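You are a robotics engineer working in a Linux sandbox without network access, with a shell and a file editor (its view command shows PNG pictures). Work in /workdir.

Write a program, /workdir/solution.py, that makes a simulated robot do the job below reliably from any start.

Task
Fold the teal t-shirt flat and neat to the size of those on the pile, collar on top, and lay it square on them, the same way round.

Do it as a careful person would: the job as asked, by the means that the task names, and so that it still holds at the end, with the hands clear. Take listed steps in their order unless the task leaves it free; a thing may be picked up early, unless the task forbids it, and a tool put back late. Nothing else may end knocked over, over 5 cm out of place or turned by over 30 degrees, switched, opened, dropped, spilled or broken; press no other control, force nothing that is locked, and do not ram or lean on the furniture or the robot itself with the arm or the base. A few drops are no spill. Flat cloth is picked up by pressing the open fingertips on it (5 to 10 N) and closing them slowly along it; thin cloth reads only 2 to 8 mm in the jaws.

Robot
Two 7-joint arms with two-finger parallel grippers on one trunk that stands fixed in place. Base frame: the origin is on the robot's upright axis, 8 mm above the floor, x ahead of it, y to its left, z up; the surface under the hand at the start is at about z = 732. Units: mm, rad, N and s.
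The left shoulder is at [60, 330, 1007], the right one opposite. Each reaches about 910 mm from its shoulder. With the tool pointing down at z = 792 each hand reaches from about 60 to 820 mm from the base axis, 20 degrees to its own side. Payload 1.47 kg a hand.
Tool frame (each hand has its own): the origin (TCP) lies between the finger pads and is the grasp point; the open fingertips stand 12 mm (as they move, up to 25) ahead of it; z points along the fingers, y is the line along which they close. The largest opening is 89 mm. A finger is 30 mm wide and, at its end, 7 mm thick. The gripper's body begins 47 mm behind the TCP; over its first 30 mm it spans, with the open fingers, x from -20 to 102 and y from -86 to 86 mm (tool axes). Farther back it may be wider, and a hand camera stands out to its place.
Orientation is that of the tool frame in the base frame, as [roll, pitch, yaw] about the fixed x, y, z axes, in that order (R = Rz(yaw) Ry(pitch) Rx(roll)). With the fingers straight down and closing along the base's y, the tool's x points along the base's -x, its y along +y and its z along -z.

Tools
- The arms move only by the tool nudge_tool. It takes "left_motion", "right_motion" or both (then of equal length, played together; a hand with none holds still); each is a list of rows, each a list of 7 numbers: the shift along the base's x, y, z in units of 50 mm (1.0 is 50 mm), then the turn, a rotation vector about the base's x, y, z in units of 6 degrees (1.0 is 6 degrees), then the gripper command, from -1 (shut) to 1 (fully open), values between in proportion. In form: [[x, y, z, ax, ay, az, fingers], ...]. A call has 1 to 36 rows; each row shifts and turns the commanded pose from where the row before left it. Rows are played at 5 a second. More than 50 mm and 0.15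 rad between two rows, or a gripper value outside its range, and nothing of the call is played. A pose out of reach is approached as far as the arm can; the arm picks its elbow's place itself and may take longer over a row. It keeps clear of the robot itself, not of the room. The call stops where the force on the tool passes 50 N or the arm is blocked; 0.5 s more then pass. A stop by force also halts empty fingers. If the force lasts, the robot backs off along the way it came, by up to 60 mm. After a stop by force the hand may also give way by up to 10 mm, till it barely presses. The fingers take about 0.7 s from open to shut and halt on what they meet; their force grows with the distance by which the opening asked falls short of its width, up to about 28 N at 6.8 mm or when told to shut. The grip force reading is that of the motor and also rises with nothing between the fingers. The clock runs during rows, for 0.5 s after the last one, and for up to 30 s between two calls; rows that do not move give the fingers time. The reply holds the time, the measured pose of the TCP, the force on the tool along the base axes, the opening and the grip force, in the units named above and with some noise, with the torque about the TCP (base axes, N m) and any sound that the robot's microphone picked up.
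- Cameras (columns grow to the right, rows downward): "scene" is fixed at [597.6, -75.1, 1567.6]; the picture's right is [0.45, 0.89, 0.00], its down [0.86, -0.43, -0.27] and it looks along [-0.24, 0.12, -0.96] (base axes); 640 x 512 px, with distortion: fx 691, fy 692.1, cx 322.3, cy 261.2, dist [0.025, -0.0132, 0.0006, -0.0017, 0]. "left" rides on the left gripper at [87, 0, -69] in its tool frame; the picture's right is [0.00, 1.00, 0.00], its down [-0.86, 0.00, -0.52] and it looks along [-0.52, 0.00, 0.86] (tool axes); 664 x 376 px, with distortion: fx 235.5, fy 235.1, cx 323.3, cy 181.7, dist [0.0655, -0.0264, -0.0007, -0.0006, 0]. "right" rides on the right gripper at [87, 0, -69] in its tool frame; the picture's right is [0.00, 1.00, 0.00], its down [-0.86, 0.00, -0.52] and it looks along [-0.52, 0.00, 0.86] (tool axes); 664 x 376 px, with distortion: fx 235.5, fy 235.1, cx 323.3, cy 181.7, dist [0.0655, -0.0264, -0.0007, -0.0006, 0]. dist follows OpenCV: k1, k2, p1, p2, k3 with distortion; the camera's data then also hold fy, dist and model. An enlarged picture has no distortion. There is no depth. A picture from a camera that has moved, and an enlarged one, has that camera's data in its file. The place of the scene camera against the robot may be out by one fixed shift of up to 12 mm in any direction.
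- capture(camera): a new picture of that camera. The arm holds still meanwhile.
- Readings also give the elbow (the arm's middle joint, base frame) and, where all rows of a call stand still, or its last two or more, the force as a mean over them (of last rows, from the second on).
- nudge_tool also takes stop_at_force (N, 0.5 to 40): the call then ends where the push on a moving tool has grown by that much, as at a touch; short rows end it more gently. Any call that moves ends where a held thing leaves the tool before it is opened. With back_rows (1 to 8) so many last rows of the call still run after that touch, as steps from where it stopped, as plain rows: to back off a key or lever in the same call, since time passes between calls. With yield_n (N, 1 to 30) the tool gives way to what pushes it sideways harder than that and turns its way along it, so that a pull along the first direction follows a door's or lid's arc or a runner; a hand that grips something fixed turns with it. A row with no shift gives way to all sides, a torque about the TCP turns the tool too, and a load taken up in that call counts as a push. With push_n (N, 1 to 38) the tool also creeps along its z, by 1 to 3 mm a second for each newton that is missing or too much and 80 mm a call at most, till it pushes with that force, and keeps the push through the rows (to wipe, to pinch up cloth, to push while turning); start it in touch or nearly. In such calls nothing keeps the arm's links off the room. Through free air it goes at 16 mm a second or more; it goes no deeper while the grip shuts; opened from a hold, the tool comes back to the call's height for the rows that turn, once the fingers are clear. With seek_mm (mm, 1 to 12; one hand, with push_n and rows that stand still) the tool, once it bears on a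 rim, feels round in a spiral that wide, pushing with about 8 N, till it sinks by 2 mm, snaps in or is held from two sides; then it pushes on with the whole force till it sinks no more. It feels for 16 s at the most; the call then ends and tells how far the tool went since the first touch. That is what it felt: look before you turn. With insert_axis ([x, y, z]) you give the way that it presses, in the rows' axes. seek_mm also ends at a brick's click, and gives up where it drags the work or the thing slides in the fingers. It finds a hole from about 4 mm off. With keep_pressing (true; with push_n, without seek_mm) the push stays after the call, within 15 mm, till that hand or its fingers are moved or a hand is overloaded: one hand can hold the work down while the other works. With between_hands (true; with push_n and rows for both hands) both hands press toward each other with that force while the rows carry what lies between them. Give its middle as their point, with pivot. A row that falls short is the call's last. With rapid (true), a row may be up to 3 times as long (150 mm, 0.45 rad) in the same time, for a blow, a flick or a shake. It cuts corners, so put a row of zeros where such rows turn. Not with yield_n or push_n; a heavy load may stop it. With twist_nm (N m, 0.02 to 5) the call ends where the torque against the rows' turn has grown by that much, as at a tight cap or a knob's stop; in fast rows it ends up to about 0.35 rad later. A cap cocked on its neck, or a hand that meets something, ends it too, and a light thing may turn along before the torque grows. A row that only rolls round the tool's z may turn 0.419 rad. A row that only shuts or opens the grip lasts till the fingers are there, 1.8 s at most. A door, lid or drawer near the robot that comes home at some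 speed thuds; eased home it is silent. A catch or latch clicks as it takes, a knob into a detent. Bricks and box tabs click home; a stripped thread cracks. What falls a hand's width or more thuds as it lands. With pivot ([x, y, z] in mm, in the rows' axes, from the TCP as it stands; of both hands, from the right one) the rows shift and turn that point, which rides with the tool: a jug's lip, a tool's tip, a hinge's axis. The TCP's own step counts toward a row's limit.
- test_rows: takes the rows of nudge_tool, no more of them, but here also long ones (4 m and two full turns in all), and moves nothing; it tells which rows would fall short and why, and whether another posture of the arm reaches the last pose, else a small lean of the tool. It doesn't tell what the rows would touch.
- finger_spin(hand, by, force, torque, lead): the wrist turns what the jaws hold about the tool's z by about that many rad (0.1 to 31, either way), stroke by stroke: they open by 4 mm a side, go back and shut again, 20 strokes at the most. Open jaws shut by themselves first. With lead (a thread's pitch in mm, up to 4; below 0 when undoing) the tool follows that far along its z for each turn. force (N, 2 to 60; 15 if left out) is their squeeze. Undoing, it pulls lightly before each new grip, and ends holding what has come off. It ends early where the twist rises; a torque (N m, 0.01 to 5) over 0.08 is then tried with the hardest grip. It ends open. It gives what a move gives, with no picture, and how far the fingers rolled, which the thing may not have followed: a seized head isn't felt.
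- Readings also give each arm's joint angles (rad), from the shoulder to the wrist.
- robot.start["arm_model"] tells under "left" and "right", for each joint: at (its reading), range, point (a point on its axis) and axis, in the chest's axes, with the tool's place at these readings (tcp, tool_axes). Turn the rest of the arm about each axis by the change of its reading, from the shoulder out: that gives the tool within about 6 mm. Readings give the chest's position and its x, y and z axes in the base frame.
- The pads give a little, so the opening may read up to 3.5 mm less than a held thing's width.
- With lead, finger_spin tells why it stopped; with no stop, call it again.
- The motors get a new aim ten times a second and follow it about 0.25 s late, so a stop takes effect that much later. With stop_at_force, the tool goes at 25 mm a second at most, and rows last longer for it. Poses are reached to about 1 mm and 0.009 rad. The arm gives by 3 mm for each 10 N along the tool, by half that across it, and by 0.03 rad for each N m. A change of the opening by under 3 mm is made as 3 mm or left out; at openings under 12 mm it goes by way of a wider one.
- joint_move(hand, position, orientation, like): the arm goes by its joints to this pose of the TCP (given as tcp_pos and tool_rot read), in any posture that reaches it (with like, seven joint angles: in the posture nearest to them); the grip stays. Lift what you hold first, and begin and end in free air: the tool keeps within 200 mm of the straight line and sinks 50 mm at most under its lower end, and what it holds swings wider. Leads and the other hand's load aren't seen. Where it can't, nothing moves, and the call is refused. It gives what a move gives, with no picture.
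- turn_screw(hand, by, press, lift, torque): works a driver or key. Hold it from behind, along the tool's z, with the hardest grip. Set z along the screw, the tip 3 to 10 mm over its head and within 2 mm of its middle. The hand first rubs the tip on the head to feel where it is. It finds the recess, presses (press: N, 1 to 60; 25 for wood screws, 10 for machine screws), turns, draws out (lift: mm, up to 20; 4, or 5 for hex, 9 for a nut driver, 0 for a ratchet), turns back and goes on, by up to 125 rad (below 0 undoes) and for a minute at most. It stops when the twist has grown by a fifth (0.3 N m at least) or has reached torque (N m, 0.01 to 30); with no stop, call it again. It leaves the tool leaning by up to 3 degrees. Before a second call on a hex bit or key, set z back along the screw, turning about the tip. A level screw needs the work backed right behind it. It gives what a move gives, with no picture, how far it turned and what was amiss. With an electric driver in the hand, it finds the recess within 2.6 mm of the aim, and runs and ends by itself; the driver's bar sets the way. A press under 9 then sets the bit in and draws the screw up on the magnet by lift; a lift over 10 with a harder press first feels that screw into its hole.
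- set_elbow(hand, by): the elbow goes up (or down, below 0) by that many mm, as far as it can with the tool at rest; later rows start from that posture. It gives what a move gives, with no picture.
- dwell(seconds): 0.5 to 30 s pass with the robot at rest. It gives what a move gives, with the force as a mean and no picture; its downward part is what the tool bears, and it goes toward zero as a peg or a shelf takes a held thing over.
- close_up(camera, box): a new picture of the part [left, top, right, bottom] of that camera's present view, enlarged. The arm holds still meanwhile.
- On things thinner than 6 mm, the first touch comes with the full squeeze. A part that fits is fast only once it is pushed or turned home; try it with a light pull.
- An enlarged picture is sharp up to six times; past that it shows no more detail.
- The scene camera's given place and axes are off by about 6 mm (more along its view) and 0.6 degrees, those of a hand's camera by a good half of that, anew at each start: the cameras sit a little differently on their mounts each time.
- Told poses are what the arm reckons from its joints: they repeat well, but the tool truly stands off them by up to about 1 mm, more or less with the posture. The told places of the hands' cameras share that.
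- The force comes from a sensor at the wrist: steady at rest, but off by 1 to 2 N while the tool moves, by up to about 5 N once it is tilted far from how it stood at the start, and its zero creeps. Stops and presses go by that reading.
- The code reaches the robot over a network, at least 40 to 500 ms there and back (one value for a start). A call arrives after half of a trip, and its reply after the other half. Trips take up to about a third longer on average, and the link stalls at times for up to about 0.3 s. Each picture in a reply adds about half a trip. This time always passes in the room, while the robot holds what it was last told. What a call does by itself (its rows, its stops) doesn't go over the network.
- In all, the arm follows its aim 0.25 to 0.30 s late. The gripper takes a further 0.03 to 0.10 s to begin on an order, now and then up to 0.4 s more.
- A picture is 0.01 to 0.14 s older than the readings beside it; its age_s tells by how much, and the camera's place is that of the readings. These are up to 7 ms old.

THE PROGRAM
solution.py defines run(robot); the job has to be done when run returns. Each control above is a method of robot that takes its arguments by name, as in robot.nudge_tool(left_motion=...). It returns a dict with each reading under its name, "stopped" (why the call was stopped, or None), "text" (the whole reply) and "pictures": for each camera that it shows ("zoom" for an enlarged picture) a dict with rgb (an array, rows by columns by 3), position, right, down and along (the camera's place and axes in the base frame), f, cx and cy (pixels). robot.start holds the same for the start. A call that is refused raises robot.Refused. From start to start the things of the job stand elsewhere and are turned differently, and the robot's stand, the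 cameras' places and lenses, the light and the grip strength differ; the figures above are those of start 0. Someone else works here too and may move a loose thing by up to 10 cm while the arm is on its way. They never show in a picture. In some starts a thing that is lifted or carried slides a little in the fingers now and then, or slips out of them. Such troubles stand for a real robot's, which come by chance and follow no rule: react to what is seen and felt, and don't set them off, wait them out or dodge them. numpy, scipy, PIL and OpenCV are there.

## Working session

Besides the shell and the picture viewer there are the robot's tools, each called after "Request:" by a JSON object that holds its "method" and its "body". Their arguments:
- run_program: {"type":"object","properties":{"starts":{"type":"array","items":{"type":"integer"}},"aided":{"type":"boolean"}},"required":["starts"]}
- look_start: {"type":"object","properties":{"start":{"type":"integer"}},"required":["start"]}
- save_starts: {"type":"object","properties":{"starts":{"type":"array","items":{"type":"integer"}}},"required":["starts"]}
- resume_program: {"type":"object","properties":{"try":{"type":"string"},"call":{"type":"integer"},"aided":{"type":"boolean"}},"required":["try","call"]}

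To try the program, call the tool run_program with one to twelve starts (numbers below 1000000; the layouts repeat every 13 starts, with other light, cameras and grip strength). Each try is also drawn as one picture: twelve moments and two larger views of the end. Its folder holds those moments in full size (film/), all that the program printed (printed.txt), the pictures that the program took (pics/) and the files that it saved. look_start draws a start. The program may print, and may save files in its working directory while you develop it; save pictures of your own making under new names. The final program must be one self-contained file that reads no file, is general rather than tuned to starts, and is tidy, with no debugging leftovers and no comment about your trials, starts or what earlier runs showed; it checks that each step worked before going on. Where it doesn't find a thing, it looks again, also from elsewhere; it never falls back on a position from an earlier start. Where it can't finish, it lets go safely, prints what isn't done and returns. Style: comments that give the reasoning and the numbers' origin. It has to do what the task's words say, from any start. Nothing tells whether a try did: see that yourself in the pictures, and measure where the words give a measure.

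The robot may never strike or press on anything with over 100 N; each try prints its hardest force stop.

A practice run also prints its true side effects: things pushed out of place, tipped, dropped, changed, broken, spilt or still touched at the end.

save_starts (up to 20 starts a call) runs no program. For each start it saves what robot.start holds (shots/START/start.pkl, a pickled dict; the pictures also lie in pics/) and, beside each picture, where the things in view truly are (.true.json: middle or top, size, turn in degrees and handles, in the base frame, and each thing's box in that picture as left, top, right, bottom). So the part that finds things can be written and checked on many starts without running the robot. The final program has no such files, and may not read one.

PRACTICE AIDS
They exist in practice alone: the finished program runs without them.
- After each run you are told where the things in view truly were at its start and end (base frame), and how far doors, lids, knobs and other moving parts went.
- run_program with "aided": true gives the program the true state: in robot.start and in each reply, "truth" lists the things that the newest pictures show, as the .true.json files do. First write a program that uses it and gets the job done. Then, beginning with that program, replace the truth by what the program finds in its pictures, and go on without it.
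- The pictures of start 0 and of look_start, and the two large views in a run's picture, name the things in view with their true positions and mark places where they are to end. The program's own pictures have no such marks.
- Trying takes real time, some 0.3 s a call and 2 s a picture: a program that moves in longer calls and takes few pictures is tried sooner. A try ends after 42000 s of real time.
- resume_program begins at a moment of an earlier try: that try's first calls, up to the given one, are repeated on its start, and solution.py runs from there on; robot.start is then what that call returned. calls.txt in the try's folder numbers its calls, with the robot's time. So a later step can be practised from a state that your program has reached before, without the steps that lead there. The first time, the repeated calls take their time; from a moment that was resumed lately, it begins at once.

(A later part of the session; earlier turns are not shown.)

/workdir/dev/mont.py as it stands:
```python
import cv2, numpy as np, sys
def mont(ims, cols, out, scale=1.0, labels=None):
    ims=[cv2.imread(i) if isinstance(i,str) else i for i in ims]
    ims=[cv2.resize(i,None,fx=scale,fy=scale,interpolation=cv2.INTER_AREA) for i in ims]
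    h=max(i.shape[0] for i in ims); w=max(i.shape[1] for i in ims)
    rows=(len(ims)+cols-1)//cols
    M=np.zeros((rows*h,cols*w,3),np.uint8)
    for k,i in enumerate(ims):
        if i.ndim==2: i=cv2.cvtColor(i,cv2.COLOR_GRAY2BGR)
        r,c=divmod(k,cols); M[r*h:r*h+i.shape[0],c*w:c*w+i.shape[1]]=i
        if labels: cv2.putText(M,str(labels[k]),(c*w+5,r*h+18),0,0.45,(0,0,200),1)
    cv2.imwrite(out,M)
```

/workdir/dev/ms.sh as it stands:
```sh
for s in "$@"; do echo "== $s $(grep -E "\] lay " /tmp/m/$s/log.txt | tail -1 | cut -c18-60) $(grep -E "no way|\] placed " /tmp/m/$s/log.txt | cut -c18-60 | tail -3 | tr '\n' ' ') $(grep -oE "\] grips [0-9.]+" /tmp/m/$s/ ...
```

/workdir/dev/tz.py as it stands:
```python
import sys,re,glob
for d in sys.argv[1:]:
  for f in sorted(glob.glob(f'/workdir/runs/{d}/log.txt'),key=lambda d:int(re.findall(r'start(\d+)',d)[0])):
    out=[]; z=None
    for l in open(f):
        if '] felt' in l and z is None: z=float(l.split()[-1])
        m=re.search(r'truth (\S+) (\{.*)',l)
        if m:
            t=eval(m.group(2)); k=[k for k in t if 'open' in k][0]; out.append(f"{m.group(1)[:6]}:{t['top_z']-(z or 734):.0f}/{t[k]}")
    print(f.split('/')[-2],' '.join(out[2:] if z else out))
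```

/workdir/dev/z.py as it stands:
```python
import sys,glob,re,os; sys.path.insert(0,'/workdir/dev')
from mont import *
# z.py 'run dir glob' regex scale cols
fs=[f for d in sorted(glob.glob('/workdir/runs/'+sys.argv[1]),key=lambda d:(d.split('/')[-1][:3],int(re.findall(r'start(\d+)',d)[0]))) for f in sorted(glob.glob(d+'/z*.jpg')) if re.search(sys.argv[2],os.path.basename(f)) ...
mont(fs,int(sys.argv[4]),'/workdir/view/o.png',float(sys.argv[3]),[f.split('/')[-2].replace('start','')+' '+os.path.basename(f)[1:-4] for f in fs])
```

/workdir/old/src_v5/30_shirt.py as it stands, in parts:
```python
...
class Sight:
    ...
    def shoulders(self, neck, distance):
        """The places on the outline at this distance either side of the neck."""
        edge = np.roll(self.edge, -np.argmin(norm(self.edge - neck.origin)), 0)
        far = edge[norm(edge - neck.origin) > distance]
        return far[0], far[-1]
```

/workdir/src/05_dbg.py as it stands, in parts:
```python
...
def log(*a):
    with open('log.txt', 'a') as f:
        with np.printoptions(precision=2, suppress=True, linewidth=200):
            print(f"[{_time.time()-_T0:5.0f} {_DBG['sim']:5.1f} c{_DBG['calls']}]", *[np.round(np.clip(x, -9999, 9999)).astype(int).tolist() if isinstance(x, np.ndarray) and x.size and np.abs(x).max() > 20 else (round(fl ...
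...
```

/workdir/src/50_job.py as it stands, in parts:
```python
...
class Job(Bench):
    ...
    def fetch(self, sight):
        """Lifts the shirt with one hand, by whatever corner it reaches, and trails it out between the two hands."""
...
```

Request:
{"method": "run_program", "body": {"starts": [1,3,4,5,6,8,9,10,12,22,23,49], "aided": true}}

```text
start 1: the program ran to its end; ended at 127 s after 62 calls; force stops 0; side effects: none; picture: runs/028_start1/film.png
truly, at the start (base frame, mm): teal t-shirt middle [583.0, -67.0, 766.0], its own corners (two of the hem, then the upper outer ends) [[602.0, -67.0, 742.0], [549.0, -26.0, 742.0], [516.0, 0.0, 746.0], [671.0, -112.0, 741.0]], the middle of its top edge [541.0, 40.0, 742.0], 24% lying open; folded orange t-shirt middle [546.0, -301.0, 772.0], turned -60.0 degrees; folded white t-shirt middle [552.0, -295.0, 751.0], turned -62.0 degrees
truly, at the end (base frame, mm): teal t-shirt middle [615.0, 60.0, 749.0], its own corners (two of the hem, then the upper outer ends) [[392.0, -28.0, 748.0], [393.0, 140.0, 750.0], [671.0, 102.0, 758.0], [670.0, 13.0, 757.0]], the middle of its top edge [813.0, 64.0, 742.0], 55% lying open; folded orange t-shirt middle [546.0, -301.0, 772.0], turned -60.0 degrees; folded white t-shirt middle [552.0, -295.0, 751.0], turned -62.0 degrees
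Not done: the hands cannot fold the side in as it lies

start 3: the program ran to its end; ended at 238 s after 111 calls; force stops 1, the hardest at 50 N; side effects: none; picture: runs/028_start3/film.png
truly, at the start (base frame, mm): teal t-shirt middle [378.0, -57.0, 769.0], its own corners (two of the hem, then the upper outer ends) [[396.0, -63.0, 745.0], [360.0, -7.0, 745.0], [337.0, 29.0, 749.0], [446.0, -128.0, 744.0]], the middle of its top edge [374.0, 58.0, 745.0], 24% lying open; folded orange t-shirt middle [446.0, -394.0, 775.0], turned -98.0 degrees; folded white t-shirt middle [456.0, -397.0, 753.0], turned -101.0 degrees
truly, at the end (base frame, mm): teal t-shirt middle [432.0, -393.0, 798.0], its own corners (two of the hem, then the upper outer ends) [[525.0, -367.0, 795.0], [515.0, -435.0, 795.0], [411.0, -368.0, 790.0], [447.0, -423.0, 797.0]], the middle of its top edge [547.0, -414.0, 787.0], 28% lying open; folded orange t-shirt middle [446.0, -394.0, 775.0], turned -98.0 degrees; folded white t-shirt middle [456.0, -397.0, 753.0], turned -101.0 degrees

start 4: the program ran to its end; ended at 189 s after 78 calls; force stops 0; side effects: none; picture: runs/028_start4/film.png
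truly, at the start (base frame, mm): teal t-shirt middle [581.0, 59.0, 761.0], its own corners (two of the hem, then the upper outer ends) [[600.0, 58.0, 737.0], [549.0, 102.0, 737.0], [517.0, 129.0, 741.0], [667.0, 10.0, 737.0]], the middle of its top edge [544.0, 168.0, 737.0], 24% lying open; folded orange t-shirt middle [639.0, -298.0, 767.0], turned -101.0 degrees
truly, at the end (base frame, mm): teal t-shirt middle [525.0, 75.0, 752.0], its own corners (two of the hem, then the upper outer ends) [[418.0, -1.0, 743.0], [452.0, 109.0, 746.0], [504.0, 45.0, 741.0], [547.0, 82.0, 742.0]], the middle of its top edge [449.0, 82.0, 747.0], 29% lying open
Not done: the folded shirt is not the size and shape of the others

start 5: the program ran to its end; ended at 206 s after 108 calls; force stops 0; side effects: none; picture: runs/028_start5/film.png
truly, at the start (base frame, mm): teal t-shirt middle [573.0, -106.0, 757.0], its own corners (two of the hem, then the upper outer ends) [[589.0, -116.0, 732.0], [568.0, -53.0, 732.0], [554.0, -13.0, 736.0], [622.0, -192.0, 732.0]], the middle of its top edge [597.0, 6.0, 733.0], 24% lying open; folded orange t-shirt middle [534.0, -350.0, 762.0], turned -83.0 degrees; folded white t-shirt middle [545.0, -343.0, 741.0], turned -85.0 degrees
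truly, at the end (base frame, mm): teal t-shirt middle [523.0, -336.0, 784.0], its own corners (two of the hem, then the upper outer ends) [[603.0, -240.0, 780.0], [590.0, -351.0, 778.0], [530.0, -378.0, 778.0], [530.0, -323.0, 778.0]], the middle of its top edge [628.0, -330.0, 774.0], 29% lying open; folded orange t-shirt middle [534.0, -351.0, 762.0], turned -82.0 degrees
Not done: the folded shirt is not the size and shape of the others

start 6: the program ran to its end; ended at 141 s after 69 calls; force stops 0; side effects: none; picture: runs/028_start6/film.png
truly, at the start (base frame, mm): teal t-shirt middle [510.0, -10.0, 762.0], its own corners (two of the hem, then the upper outer ends) [[528.0, -14.0, 737.0], [487.0, 38.0, 737.0], [460.0, 71.0, 741.0], [585.0, -74.0, 737.0]], the middle of its top edge [494.0, 104.0, 737.0], 24% lying open; folded orange t-shirt middle [471.0, -217.0, 767.0], turned -106.0 degrees; folded white t-shirt middle [480.0, -214.0, 746.0], turned -108.0 degrees
truly, at the end (base frame, mm): teal t-shirt middle [450.0, 128.0, 751.0], its own corners (two of the hem, then the upper outer ends) [[334.0, 47.0, 743.0], [342.0, 224.0, 752.0], [473.0, 152.0, 746.0], [495.0, 73.0, 756.0]], the middle of its top edge [364.0, 140.0, 748.0], 31% lying open; folded orange t-shirt middle [471.0, -217.0, 767.0], turned -106.0 degrees; folded white t-shirt middle [480.0, -214.0, 746.0], turned -108.0 degrees
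Not done: the folded shirt is not the size and shape of the others

start 8: the program ran to its end; ended at 157 s after 65 calls; force stops 0; side effects: none; picture: runs/028_start8/film.png
truly, at the start (base frame, mm): teal t-shirt middle [640.0, 20.0, 759.0], its own corners (two of the hem, then the upper outer ends) [[655.0, 9.0, 735.0], [638.0, 73.0, 735.0], [626.0, 114.0, 739.0], [684.0, -69.0, 735.0]], the middle of its top edge [670.0, 131.0, 735.0], 24% lying open; folded orange t-shirt middle [712.0, -269.0, 765.0], turned -72.0 degrees; folded white t-shirt middle [721.0, -257.0, 744.0], turned -75.0 degrees
truly, at the end (base frame, mm): teal t-shirt middle [703.0, 142.0, 741.0], its own corners (two of the hem, then the upper outer ends) [[477.0, 100.0, 750.0], [490.0, 158.0, 750.0], [814.0, 97.0, 752.0], [809.0, 209.0, 749.0]], the middle of its top edge [901.0, 142.0, 735.0], 51% lying open
Not done: the hands cannot get to the cloth there

start 9: the program ran to its end; ended at 142 s after 69 calls; force stops 0; side effects: none; picture: runs/028_start9/film.png
truly, at the start (base frame, mm): teal t-shirt middle [586.0, 18.0, 761.0], its own corners (two of the hem, then the upper outer ends) [[605.0, 16.0, 736.0], [557.0, 63.0, 736.0], [527.0, 92.0, 740.0], [669.0, -36.0, 736.0]], the middle of its top edge [556.0, 129.0, 736.0], 24% lying open; folded orange t-shirt middle [541.0, -379.0, 766.0], turned -70.0 degrees; folded white t-shirt middle [549.0, -371.0, 745.0], turned -73.0 degrees
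truly, at the end (base frame, mm): teal t-shirt middle [571.0, -4.0, 743.0], its own corners (two of the hem, then the upper outer ends) [[344.0, -66.0, 753.0], [390.0, 34.0, 755.0], [682.0, -13.0, 740.0], [634.0, -12.0, 746.0]], the middle of its top edge [765.0, -5.0, 737.0], 56% lying open; folded orange t-shirt middle [541.0, -379.0, 766.0], turned -70.0 degrees
Not done: the hands cannot fold the side in as it lies

start 10: the program ran to its end; ended at 230 s after 115 calls; force stops 0; side effects: none; picture: runs/028_start10/film.png
truly, at the start (base frame, mm): teal t-shirt middle [645.0, -219.0, 758.0], its own corners (two of the hem, then the upper outer ends) [[661.0, -230.0, 734.0], [642.0, -166.0, 734.0], [629.0, -126.0, 738.0], [692.0, -306.0, 734.0]], the middle of its top edge [672.0, -108.0, 734.0], 24% lying open; folded orange t-shirt middle [629.0, -524.0, 764.0], turned -97.0 degrees; folded white t-shirt middle [639.0, -523.0, 743.0], turned -100.0 degrees
truly, at the end (base frame, mm): teal t-shirt middle [616.0, -507.0, 787.0], its own corners (two of the hem, then the upper outer ends) [[683.0, -474.0, 784.0], [675.0, -529.0, 782.0], [668.0, -524.0, 795.0], [648.0, -535.0, 790.0]], the middle of its top edge [726.0, -532.0, 778.0], 28% lying open; folded orange t-shirt middle [629.0, -524.0, 764.0], turned -97.0 degrees
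Not done: the two hands cannot carry the shirt to the pile

start 12: the program ran to its end; ended at 213 s after 93 calls; force stops 0; side effects: none; picture: runs/028_start12/film.png
truly, at the start (base frame, mm): teal t-shirt middle [543.0, 49.0, 770.0], its own corners (two of the hem, then the upper outer ends) [[555.0, 35.0, 745.0], [551.0, 101.0, 746.0], [547.0, 143.0, 750.0], [569.0, -47.0, 745.0]], the middle of its top edge [594.0, 152.0, 746.0], 24% lying open; folded orange t-shirt middle [557.0, -343.0, 775.0], turned -83.0 degrees; folded white t-shirt middle [568.0, -331.0, 754.0], turned -85.0 degrees
truly, at the end (base frame, mm): teal t-shirt middle [548.0, -351.0, 799.0], its own corners (two of the hem, then the upper outer ends) [[629.0, -323.0, 793.0], [631.0, -366.0, 793.0], [564.0, -315.0, 801.0], [551.0, -373.0, 800.0]], the middle of its top edge [660.0, -330.0, 787.0], 26% lying open; folded orange t-shirt middle [557.0, -343.0, 775.0], turned -83.0 degrees; folded white t-shirt middle [568.0, -331.0, 754.0], turned -85.0 degrees

start 22: the program ran to its end; ended at 253 s after 121 calls; force stops 0; side effects: none; picture: runs/028_start22/film.png
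truly, at the start (base frame, mm): teal t-shirt middle [686.0, 15.0, 772.0], its own corners (two of the hem, then the upper outer ends) [[705.0, 13.0, 748.0], [657.0, 60.0, 748.0], [627.0, 89.0, 752.0], [769.0, -39.0, 748.0]], the middle of its top edge [656.0, 126.0, 748.0], 24% lying open; folded orange t-shirt middle [641.0, -381.0, 778.0], turned -70.0 degrees; folded white t-shirt middle [649.0, -373.0, 757.0], turned -73.0 degrees
truly, at the end (base frame, mm): teal t-shirt middle [619.0, -397.0, 802.0], its own corners (two of the hem, then the upper outer ends) [[677.0, -343.0, 802.0], [697.0, -393.0, 793.0], [616.0, -398.0, 793.0], [656.0, -428.0, 801.0]], the middle of its top edge [729.0, -363.0, 790.0], 26% lying open; folded orange t-shirt middle [633.0, -394.0, 778.0], turned -73.0 degrees; folded white t-shirt middle [643.0, -383.0, 757.0], turned -76.0 degrees

start 23: the program ran to its end; ended at 264 s after 120 calls; force stops 0; side effects: none; picture: runs/028_start23/film.png
truly, at the start (base frame, mm): teal t-shirt middle [677.0, -442.0, 756.0], its own corners (two of the hem, then the upper outer ends) [[681.0, -461.0, 732.0], [712.0, -402.0, 732.0], [732.0, -364.0, 736.0], [649.0, -537.0, 732.0]], the middle of its top edge [775.0, -382.0, 732.0], 24% lying open; folded orange t-shirt middle [450.0, -646.0, 762.0], turned -142.0 degrees; folded white t-shirt middle [459.0, -652.0, 741.0], turned -144.0 degrees
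truly, at the end (base frame, mm): teal t-shirt middle [663.0, -410.0, 736.0], its own corners (two of the hem, then the upper outer ends) [[590.0, -665.0, 732.0], [397.0, -438.0, 741.0], [606.0, -218.0, 732.0], [825.0, -469.0, 732.0]], the middle of its top edge [817.0, -288.0, 732.0], 88% lying open; folded orange t-shirt middle [443.0, -647.0, 762.0], turned -146.0 degrees
Not done: the shirt would not lie flat

start 49: the program ran to its end; ended at 281 s after 119 calls; force stops 0; side effects: none; picture: runs/028_start49/film.png
truly, at the start (base frame, mm): teal t-shirt middle [677.0, -442.0, 767.0], its own corners (two of the hem, then the upper outer ends) [[681.0, -461.0, 742.0], [712.0, -402.0, 743.0], [732.0, -364.0, 747.0], [649.0, -537.0, 742.0]], the middle of its top edge [775.0, -382.0, 743.0], 24% lying open; folded orange t-shirt middle [450.0, -646.0, 772.0], turned -142.0 degrees; folded white t-shirt middle [459.0, -652.0, 751.0], turned -144.0 degrees
truly, at the end (base frame, mm): teal t-shirt middle [627.0, -495.0, 747.0], its own corners (two of the hem, then the upper outer ends) [[882.0, -494.0, 743.0], [681.0, -253.0, 744.0], [398.0, -363.0, 755.0], [718.0, -716.0, 754.0]], the middle of its top edge [616.0, -496.0, 747.0], 73% lying open; folded orange t-shirt middle [450.0, -646.0, 772.0], turned -142.0 degrees; folded white t-shirt middle [459.0, -652.0, 751.0], turned -144.0 degrees
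Not done: the shirt would not lie flat
```

```bash
cd /workdir; cat > dev/S.sh <<'E'
for d in $(ls -d /workdir/runs/$1_* | sort -V); do echo -n "== ${d##*start}: "; grep -E "\] (lay |fetch|flat\?|setback|restart|size|placed|look (sh|co))" $d/log.txt | sed -E 's/^\[[^]]*\] //; /^lay /d; s/look corners ([0-9]+)...\..*/C\1/; s/look shoulders.*/S/; s/^fetch.*/F/; s/([0-9]{2,})\.[0-9]+/\1/g; s/setback (the )?/!/; s/^(!.{22}).*/\1/; s/^(restart.{30}).*/\1/; s/, /,/g; s/flat\? ([0-9.]+) [0-9]+ ([0-9.]+).*/(\1,\2)/; s/size (\[[^]]*\]) [0-9.]+ [0-9.]+/\1/' | uniq | tr '\n' ' ' | cut -c1-${2:-500}; done
E
bash dev/S.sh 028; python3 dev/tz.py '028_*' | sed -E 's/corner:[0-9/.]+ //g' | cut -c1-200; python3 dev/z.py '028_start[14569]' 'side|again|half|drag|placed' 0.42 7
```

```text
== 1: C100 C136 (6.61,5.2) S (2.75,16) !a side is not folded a restart the hands cannot fold the sid 
== 3: C98 C133 (4.14,0.0) S (2.95,0.0) !jaws caught too little !shirt no longer lies f [190,221] 0.93 [190,223] 0.92 !stopped in row 13 (rig !shirt is not on the pi [190,224] 0.89 placed [-103,-114] [97,113] 0.9 [199,227] 0.9 
== 4: C104 C131 (6.46,9.81) S (2.71,24) !shirt no longer lies f [212,224] 0.84 !folded shirt is not th restart the folded shirt is not the s 
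== 5: C105 C129 (6.64,3.73) S (2.82,15) !shirt no longer lies f [209,217] 0.89 [205,220] 0.87 [206,217] 0.9 placed [-122,-104] [101,110] 0.86 [222,209] 0.88 !folded shirt is not th [222,209] 0.88 restart the folded shirt is not the s 
== 6: C99 C133 (4.51,7.44) S (2.11,8.06) [223,215] 0.87 !folded shirt is not th restart the folded shirt is not the s 
== 8: C104 C130 (9.0,145) S (2.09,160) restart the hands cannot get to the c 
== 9: C95 C127 (9.03,0.0) S (3.05,6.32) !shirt no longer lies f restart the hands cannot fold the sid 
== 10: C103 C128 (8.19,13) S (2.34,39) !stopped in row 3 (left !jaws caught too little !shirt no longer lies f [180,242] 0.94 [184,244] 0.92 placed [-110,-121] [87,118] 0.86 [197,240] 0.86 !shirt does not lie squ [197,240] 0.86 restart the two hands cannot carry th 
== 12: C100 C124 (9.62,4.49) S (2.31,18) [188,220] 0.94 [189,224] 0.92 placed [-85,-112] [101,118] 0.91 [187,230] 0.91 
== 22: C93 C131 (10,11) S (5.62,29) S (6.38,28) S (4.44,27) !jaws caught too little !shirt no longer lies f [190,225] 0.91 [185,227] 0.9 placed [-93,-117] [93,116] 0.89 [185,232] 0.89 
== 23: F C80 C125 C81 C86 C87 C88 C132 (8.9,546) C131 
== 49: F C96 C100 C103 C106 C107 
028_start1 should:16/0.99 side1:33/0.78 side-1:40/0.55
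028_start3 should:23/0.98 again:23/0.99 again:26/0.75 side-1:34/0.53 half:36/0.27 spun:34/0.28 again:34/0.28 placed:79/0.28
028_start4 should:20/0.94 side1:27/0.69 side-1:39/0.58 side-1:39/0.55 half:66/0.29
028_start5 should:25/0.96 side1:26/0.73 side-1:32/0.6 side-1:36/0.55 half:42/0.29 spun:43/0.29 spun:42/0.29 placed:81/0.29
028_start6 should:23/0.96 side1:44/0.73 side-1:33/0.58 half:58/0.31
028_start8 should:18/0.98 side1:27/0.71 side-1:25/0.51
028_start9 should:24/0.94 side1:28/0.72 side-1:46/0.59 side-1:46/0.56
028_start10 should:18/0.94 again:24/0.71 again:24/0.71 again:33/0.52 half:37/0.29 spun:38/0.29 placed:79/0.28
028_start12 should:20/0.98 side1:24/0.73 side-1:36/0.5 half:37/0.26 spun:37/0.27 placed:79/0.26
028_start22 should:22/0.99 should:25/0.97 should:21/0.97 again:21/0.97 again:21/0.73 side-1:36/0.52 half:39/0.27 spun:38/0.28 placed:79/0.26
028_start23 fetch:60/0.34 corner:30/0.88
028_start49 fetch:53/0.31 corner:28/0.73
```

View /workdir/view/o.png

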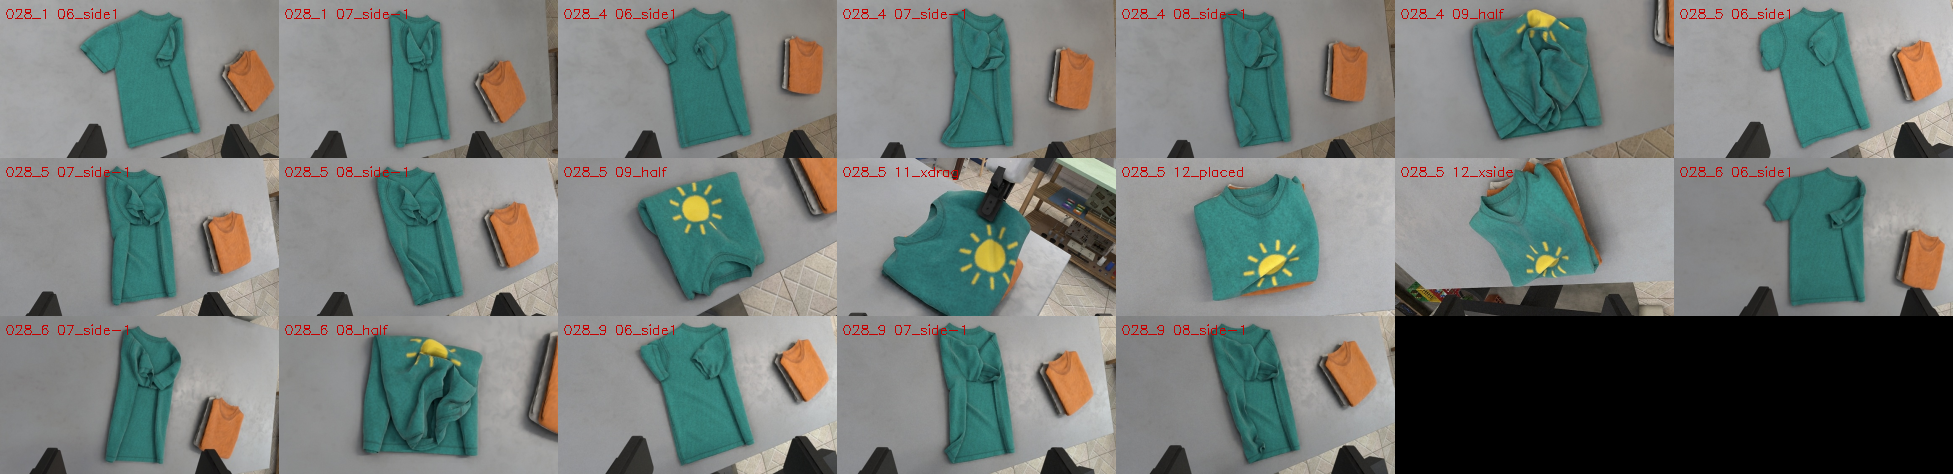

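```bash
cd /workdir; for f in 028_start3 022_start13; do grep -B7 'passed its limit' runs/$f/log.txt | grep -v truth | sed -E 's/^\[ *[0-9]+ +[0-9.]+ /[/' | head -8 | cut -c1-200; done; awk '/\] half /{p=1} p' runs/028_start8/log.txt | sed -E 's/^\[ *[0-9]+ +[0-9.]+ /[/' | head -7 | cut -c1-160; grep -E "\] (lay |lays)" runs/028_start8/log.txt | tail -2; awk '/\] packet /{p=1} p' runs/028_start22/log.txt | grep -v truth | sed -E 's/^\[ *[0-9]+ +[0-9.]+ /[/' | head -16 | cut -c1-160; python3 - <<'E'
import sys,glob; sys.path.insert(0,'/workdir/dev')
from mont import *
g=lambda p:sorted(glob.glob('/workdir/runs/028_start'+p))
fs=g('3/z*placed*')+g('12/z*placed*')+g('22/z*placed*')+g('10/z*')[-4:]+g('23/z*')[1:]+g('49/z*')[-5:]
mont(fs,7,'/workdir/view/o.png',0.42,[f[23:-4] for f in fs])
E
```

```text
[c88]   l 4 [420, 330, 1143] w 88.9 F [-0.4 -0.6  0.6] q [-0.1 -0.6  0.1  2.1  0.1  1.3 -0.1]
[c88]   r 4 [406, -385, 1002] w 88.9 F [ 0.2 -1.4  0.2] q [ 0.6 -1.  -0.6  2.6 -0.7  1.1  0.6]
[c89] pile [447, -392] -7.92 4.55 [179, 217] {'name': 'folded orange t-shirt', 'centre': [446.0, -394.0, 775.0], 'size': [189.0, 229.0, 21.0], 'yaw': -98.0, 'tilt': 0, 'foot_top_z': [764.0, 785.0]}
[c89] packet 222.8 186.0 7.83
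[c90] grips 0.81 [('right', -15, 0, 14), ('left', -15, 0, 24)]
[c91]   r 15 [371, -78, 751] w 12.5 F [0.7 1.2 5. ] q [ 1.5  0.2 -0.8  2.6  0.9  0.3  0.2] SHORT [ -3.94 -15.48   3.66] 0.01
[c91]   l 15 [408, 54, 751] w 13.3 F [-2.1 -1.8  2.1] q [ 0.2  0.3  0.4  2.4  0.4  0.4 -0. ] SHORT [ 4.49 16.19  3.3 ] 0.01
[c91]    ! stops so far: 1, the hardest at 50 N / stopped in row 13 (right hand): the force on the tool passed its limit at 50 N (the readings are from after the stop); the commanded pose is now the m
[c79] pile moved? 0.0 0.0
[c79] size [194, 231] 1.96 3064.0 0.93
[c79] packet 231.4 194.0 7.08
[c80] grips 0.98 [('right', -18, 0, 14), ('left', -18, 0, 45)]
[c81]   r 14 [394, -122, 757] w 14.5 F [0.4 1.8 5.1] q [-0.6  0.1  1.1  2.7  0.3  0.2  0.5] SHORT [ -4.68 -19.38   3.18] 0.01
[c81]   l 14 [440, 15, 757] w 14.5 F [-0.6 -2.8  4. ] q [ 2.7 -0.6 -2.2  2.2 -0.5  0.6  0.6] SHORT [ 8.15 19.09  3.37] 0.01
[c81]    ! stops so far: 1, the hardest at 50 N / stopped in row 12 (right hand): the force on the tool passed its limit at 50 N (the readings are from after the stop)
[c81] setback stopped in row 12 (right hand): the force on the tool passed its limit at 50 N (the readings are from after the stop); the commanded pose is now the measured one
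[c61] half 434.15 0 [array([ 69., 418.]), array([-69., 421.])]
[c61] no way [1, 4] 0 0
[c61] no way [1, 4] 0 0
[c61] no way [1, 4] 0 0
[c61] no way [0] 0 0
[c61] restart the hands cannot get to the cloth there
[c62]   l 2 [622, 340, 1143] w 88.7 F [ 0.2  0.1 -0.5] q [-0.3 -0.1  0.1  1.8  0.4  1.  -0.1]
[  635  89.5 c37] lays [(191, 90, 1), (197, 50, 1), (207, 100, 1), (207, 59, 1), (212, 70, 1)]
[  636  89.5 c38] lay [838, 132] 90.0 [-1.  0.] 296.3
[c108] packet 227.17 185.0 -9.2
[c109] grips 1.82 [('right', 26, 0, 14), ('left', 26, 0, 55)]
[c110]   r 15 [606, -16, 757] w 6.8 F [ 0.8 -1.3  4.9] q [ 0.3  0.8  0.2  1.5  0.2  0.9 -0.1]
[c110]   l 15 [560, 80, 754] w 7.3 F [-1.   1.8  6.4] q [0.2 0.5 0.2 2.1 0.2 0.4 0.7]
[c111]   r 22 [516, -489, 977] w 6.8 F [ 0.3  0.1 -0.7] q [-0.3  0.2 -0.2  1.7  0.2  1.4 -0.8]
[c111]   l 22 [481, -377, 975] w 7.3 F [ 0.3  0.2 -0.1] q [ 0.8  0.9  0.4  1.  -0.3  0.7  1.4]
[c112] pile moved? 0.0 64.0
[c113]   r 12 [684, -436, 801] w 6.8 F [-0.2 -0.5  2. ] q [-0.2  0.8 -0.1  1.2  0.3  1.3 -0.7]
[c113]   l 12 [648, -324, 829] w 6.8 F [ 0.2 -0.1 -0.4] q [ 0.6  1.2  0.3  1.  -0.3  0.   1.2]
[c114]   r 18 [562, -533, 1161] w 88.8 F [-0.3 -0.3  0.3] q [-0.2 -0.  -0.4  1.6  0.4  1.3 -0.1]
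[c114]   l 18 [571, -210, 1140] w 88.8 F [0.3 0.4 0.2] q [0.4 0.4 0.5 1.3 0.  0.7 0. ]
[c115]   l 7 [420, 330, 1148] w 88.8 F [0.5 0.  0.1] q [-0.  -0.6  0.   2.1  0.   1.4 -0. ]
[c115]   r 7 [589, -392, 1147] w 88.8 F [ 0.3 -0.2  0.3] q [-0.  -0.2 -0.1  1.8 -0.   1.1  0. ]
[c116] look placed 38464.0 2456.0 True
[c117] placed [-93, -117] [93, 116] 0.89
[c118]   r 3 [668, -475, 959] w 88.8 F [ 0.3  0.  -0.4] q [-0.3  0.8 -0.2  0.9  0.5  1.7 -0.1]
```

View /workdir/view/o.png

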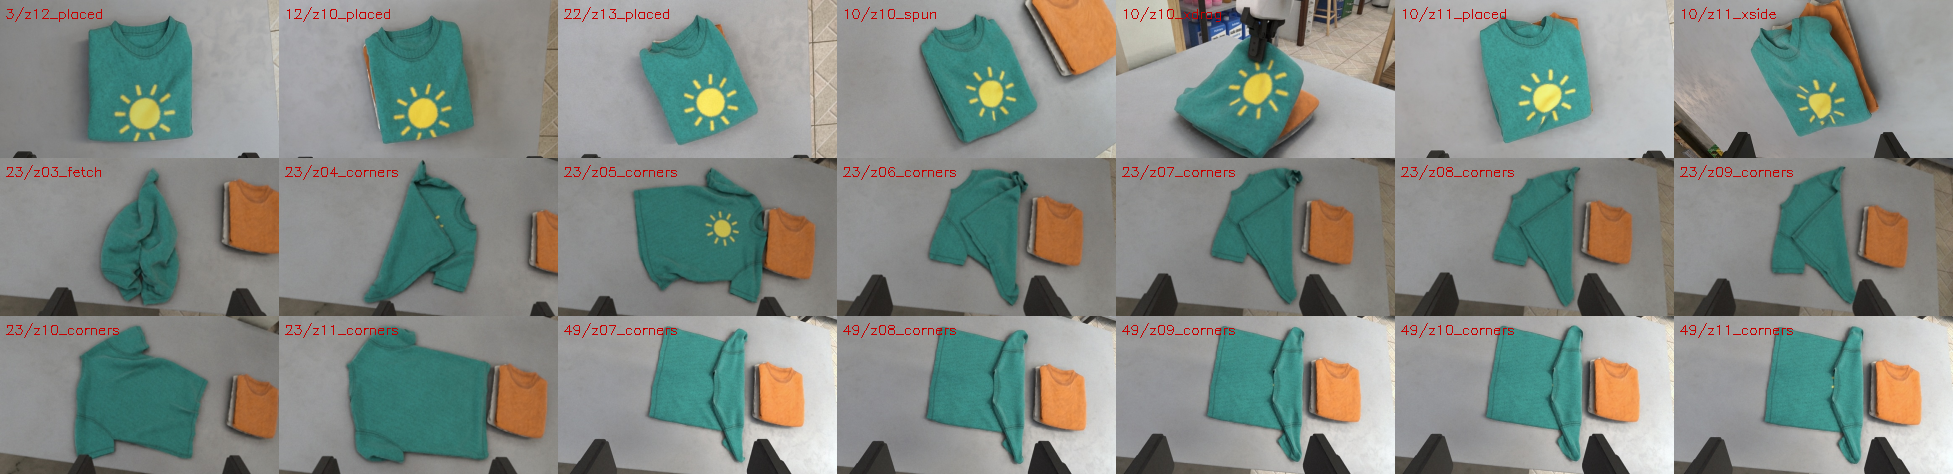

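```bash
cd /workdir && for s in 1 4 5 6 9 8 3 10 12 22; do echo "== $s"; awk '/\] side /{p=1} /\] half /{p=0} p' runs/028_start$s/log.txt | grep -E '\] (side|widths|grips)' | sed -E "s/^\[[^]]*\] //; s/grips [0-9.]+//; s/\('(l|r)[a-z]+', -?[0-9]+, (-?[0-9]+), [0-9]+\)/\1\2/g; s/widths [0-9.]+ [0-9.]+/W/; s/, /,/g; s/side //" | awk '{if(substr($0,1,1)=="W" && p=="W") next; p=substr($0,1,1); printf "%s ", $0}' | cut -c1-330; echo; done; grep '\] pile \[' runs/028_start22/log.txt | cut -c1-150; grep -h -B3 'too little' runs/028_*/log.txt | grep -E 'too little' | wc -l; for s in 3 10 22; do grep -B5 'too little' runs/028_start$s/log.txt | head -3 | cut -c18-120; done
```

```text
== 1
[208,260]  [r0] W [[105,99,91,87,89],[157,159,157,239,169]] [-206,260]  [l0] W [[107,103,96,90,89],[97,95,90,88,89]] [-94,260] [-96,265] [-97,225] [-90,350] [-110,53] 

== 4
[230,300]  [r0] W [[89,88,82,80,81],[155,156,152,178,163]] [-174,300]  [l11] W [[89,91,93,96,86],[129,126,103,99,97]] [-104,300] [-104,265] [-103,225] [-101,350] [-153,53]  [l0] W [[95,94,95,97,86],[89,98,101,97,94]] 

== 5
[234,300]  [r0] W [[93,91,88,88,85],[153,159,158,200,175]] [-200,300]  [l0] W [[87,93,99,100,92],[137,129,105,102,98]] [-110,300] [-110,265] [-111,225] [-109,350] [-137,53]  [l0] W [[85,90,96,99,94],[83,90,102,103,98]] 

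== 6
[219,275]  [l0] W [[92,91,81,78,80],[153,156,155,220,164]] [-206,275]  [l0] W [[101,101,102,101,100],[104,102,94,91,93]] 

== 9
[211,275]  [r0] W [[97,92,86,86,89],[156,157,159,185,161]] [-175,275]  [l0] W [[86,91,93,96,90],[142,127,109,105,104]] [-110,275] [-109,265] [-110,225] [-110,350] [-145,53]  [l0] W [[90,95,98,99,92],[93,99,107,104,105]] [-111,275] [-112,265] [-113,225] [-110,350] [-98,61] 

== 8
[239,318] [158,45]  [l48,r17] W [[86,85,80,79,82],[153,153,154,227,178]] [-230,312] [-155,45]  [l11,r29] W [[87,88,86,87,86],[82,89,90,86,89]] 

== 3
[235,307] [158,45]  [r0,l0] W [[160,160,160,236,152],[150,156,160,242,166]] [239,307] [161,53]  [r0,l0] W [[88,89,86,88,89],[150,155,158,236,169]] [-240,311] [-152,45]  [l0,r0] W [[86,88,93,95,86],[91,94,90,89,88]] 

== 10
[234,307] [158,45]  [r18,l0] W [[90,90,88,86,89],[156,156,156,180,162]] [-196,343] [-157,45]  [r42,l0] W [[87,90,90,87,87],[159,160,156,184,159]] [-196,332] [-163,53]  [r42,l6] W [[88,89,88,88,89],[90,91,89,87,91]] 

== 12
[218,295] [161,45]  [r0,l0] W [[74,82,86,86,83],[151,155,154,231,155]] [-232,309] [-154,45]  [l0,r0] W [[88,89,85,87,86],[80,85,87,89,87]] 

== 22
[238,308] [164,45]  [r0,l6] W [[165,166,162,233,170],[153,158,159,201,149]] [239,313] [167,53]  [r0,l6] W [[89,94,90,87,90],[155,159,159,201,153]] [-203,295] [-158,45]  [l6,r0] W [[90,90,89,89,87],[94,94,86,86,84]] 

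[   13  17.4 c9] pile [637, -380] 20.45 3.42 [181, 218] {'name': 'folded orange t-shirt', 'centre': [641.0, -381.0, 778.0], 'size': [189.0, 229.0, 21.
[ 1584 226.1 c108] pile [630, -393] 17.31 3.29 [181, 220] {'name': 'folded orange t-shirt', 'centre': [633.0, -394.0, 778.0], 'size': [189.0, 229.0, 2
3
 grips 0.68 [('right', 0, 0, 25), ('left', 0, 0, 28)]
   r 16 [576, -214, 746] w 2.3 F [-0.3 -2.1  5.8] q [ 0.1  0.5  0.1  2.  -0.1  0.7  0.3]
   l 16 [311, -141, 745] w 0.0 F [-0.2 -1.9  3.8] q [ 0.8  0.5  0.3  2.  -0.2  0.7  1.2]
   l 16 [485, 65, 735] w 2.2 F [-0.6  1.7  7.4] q [ 0.4  0.4  0.2  2.1 -0.1  0.6  0.7]
    ! stops so far: 1
   r 16 [577, -197, 1135] w 88.8 F [-0.1  0.   0.1] q [ 0.4 -0.3 -0.3  2.   0.3  0.8 -0.1]
 grips 1.62 [('right', -1, 0, 35), ('left', -1, 6, 29)]
   r 15 [742, -203, 750] w 2.4 F [-0.1 -1.   3.6] q [ 0.3  1.  -0.2  1.   0.2  1.1  0.1]
   l 15 [483, -121, 751] w 0.0 F [ 0.1 -0.7  3.2] q [ 0.8  0.7  0.1  1.7 -0.2  0.7  0.9]
```

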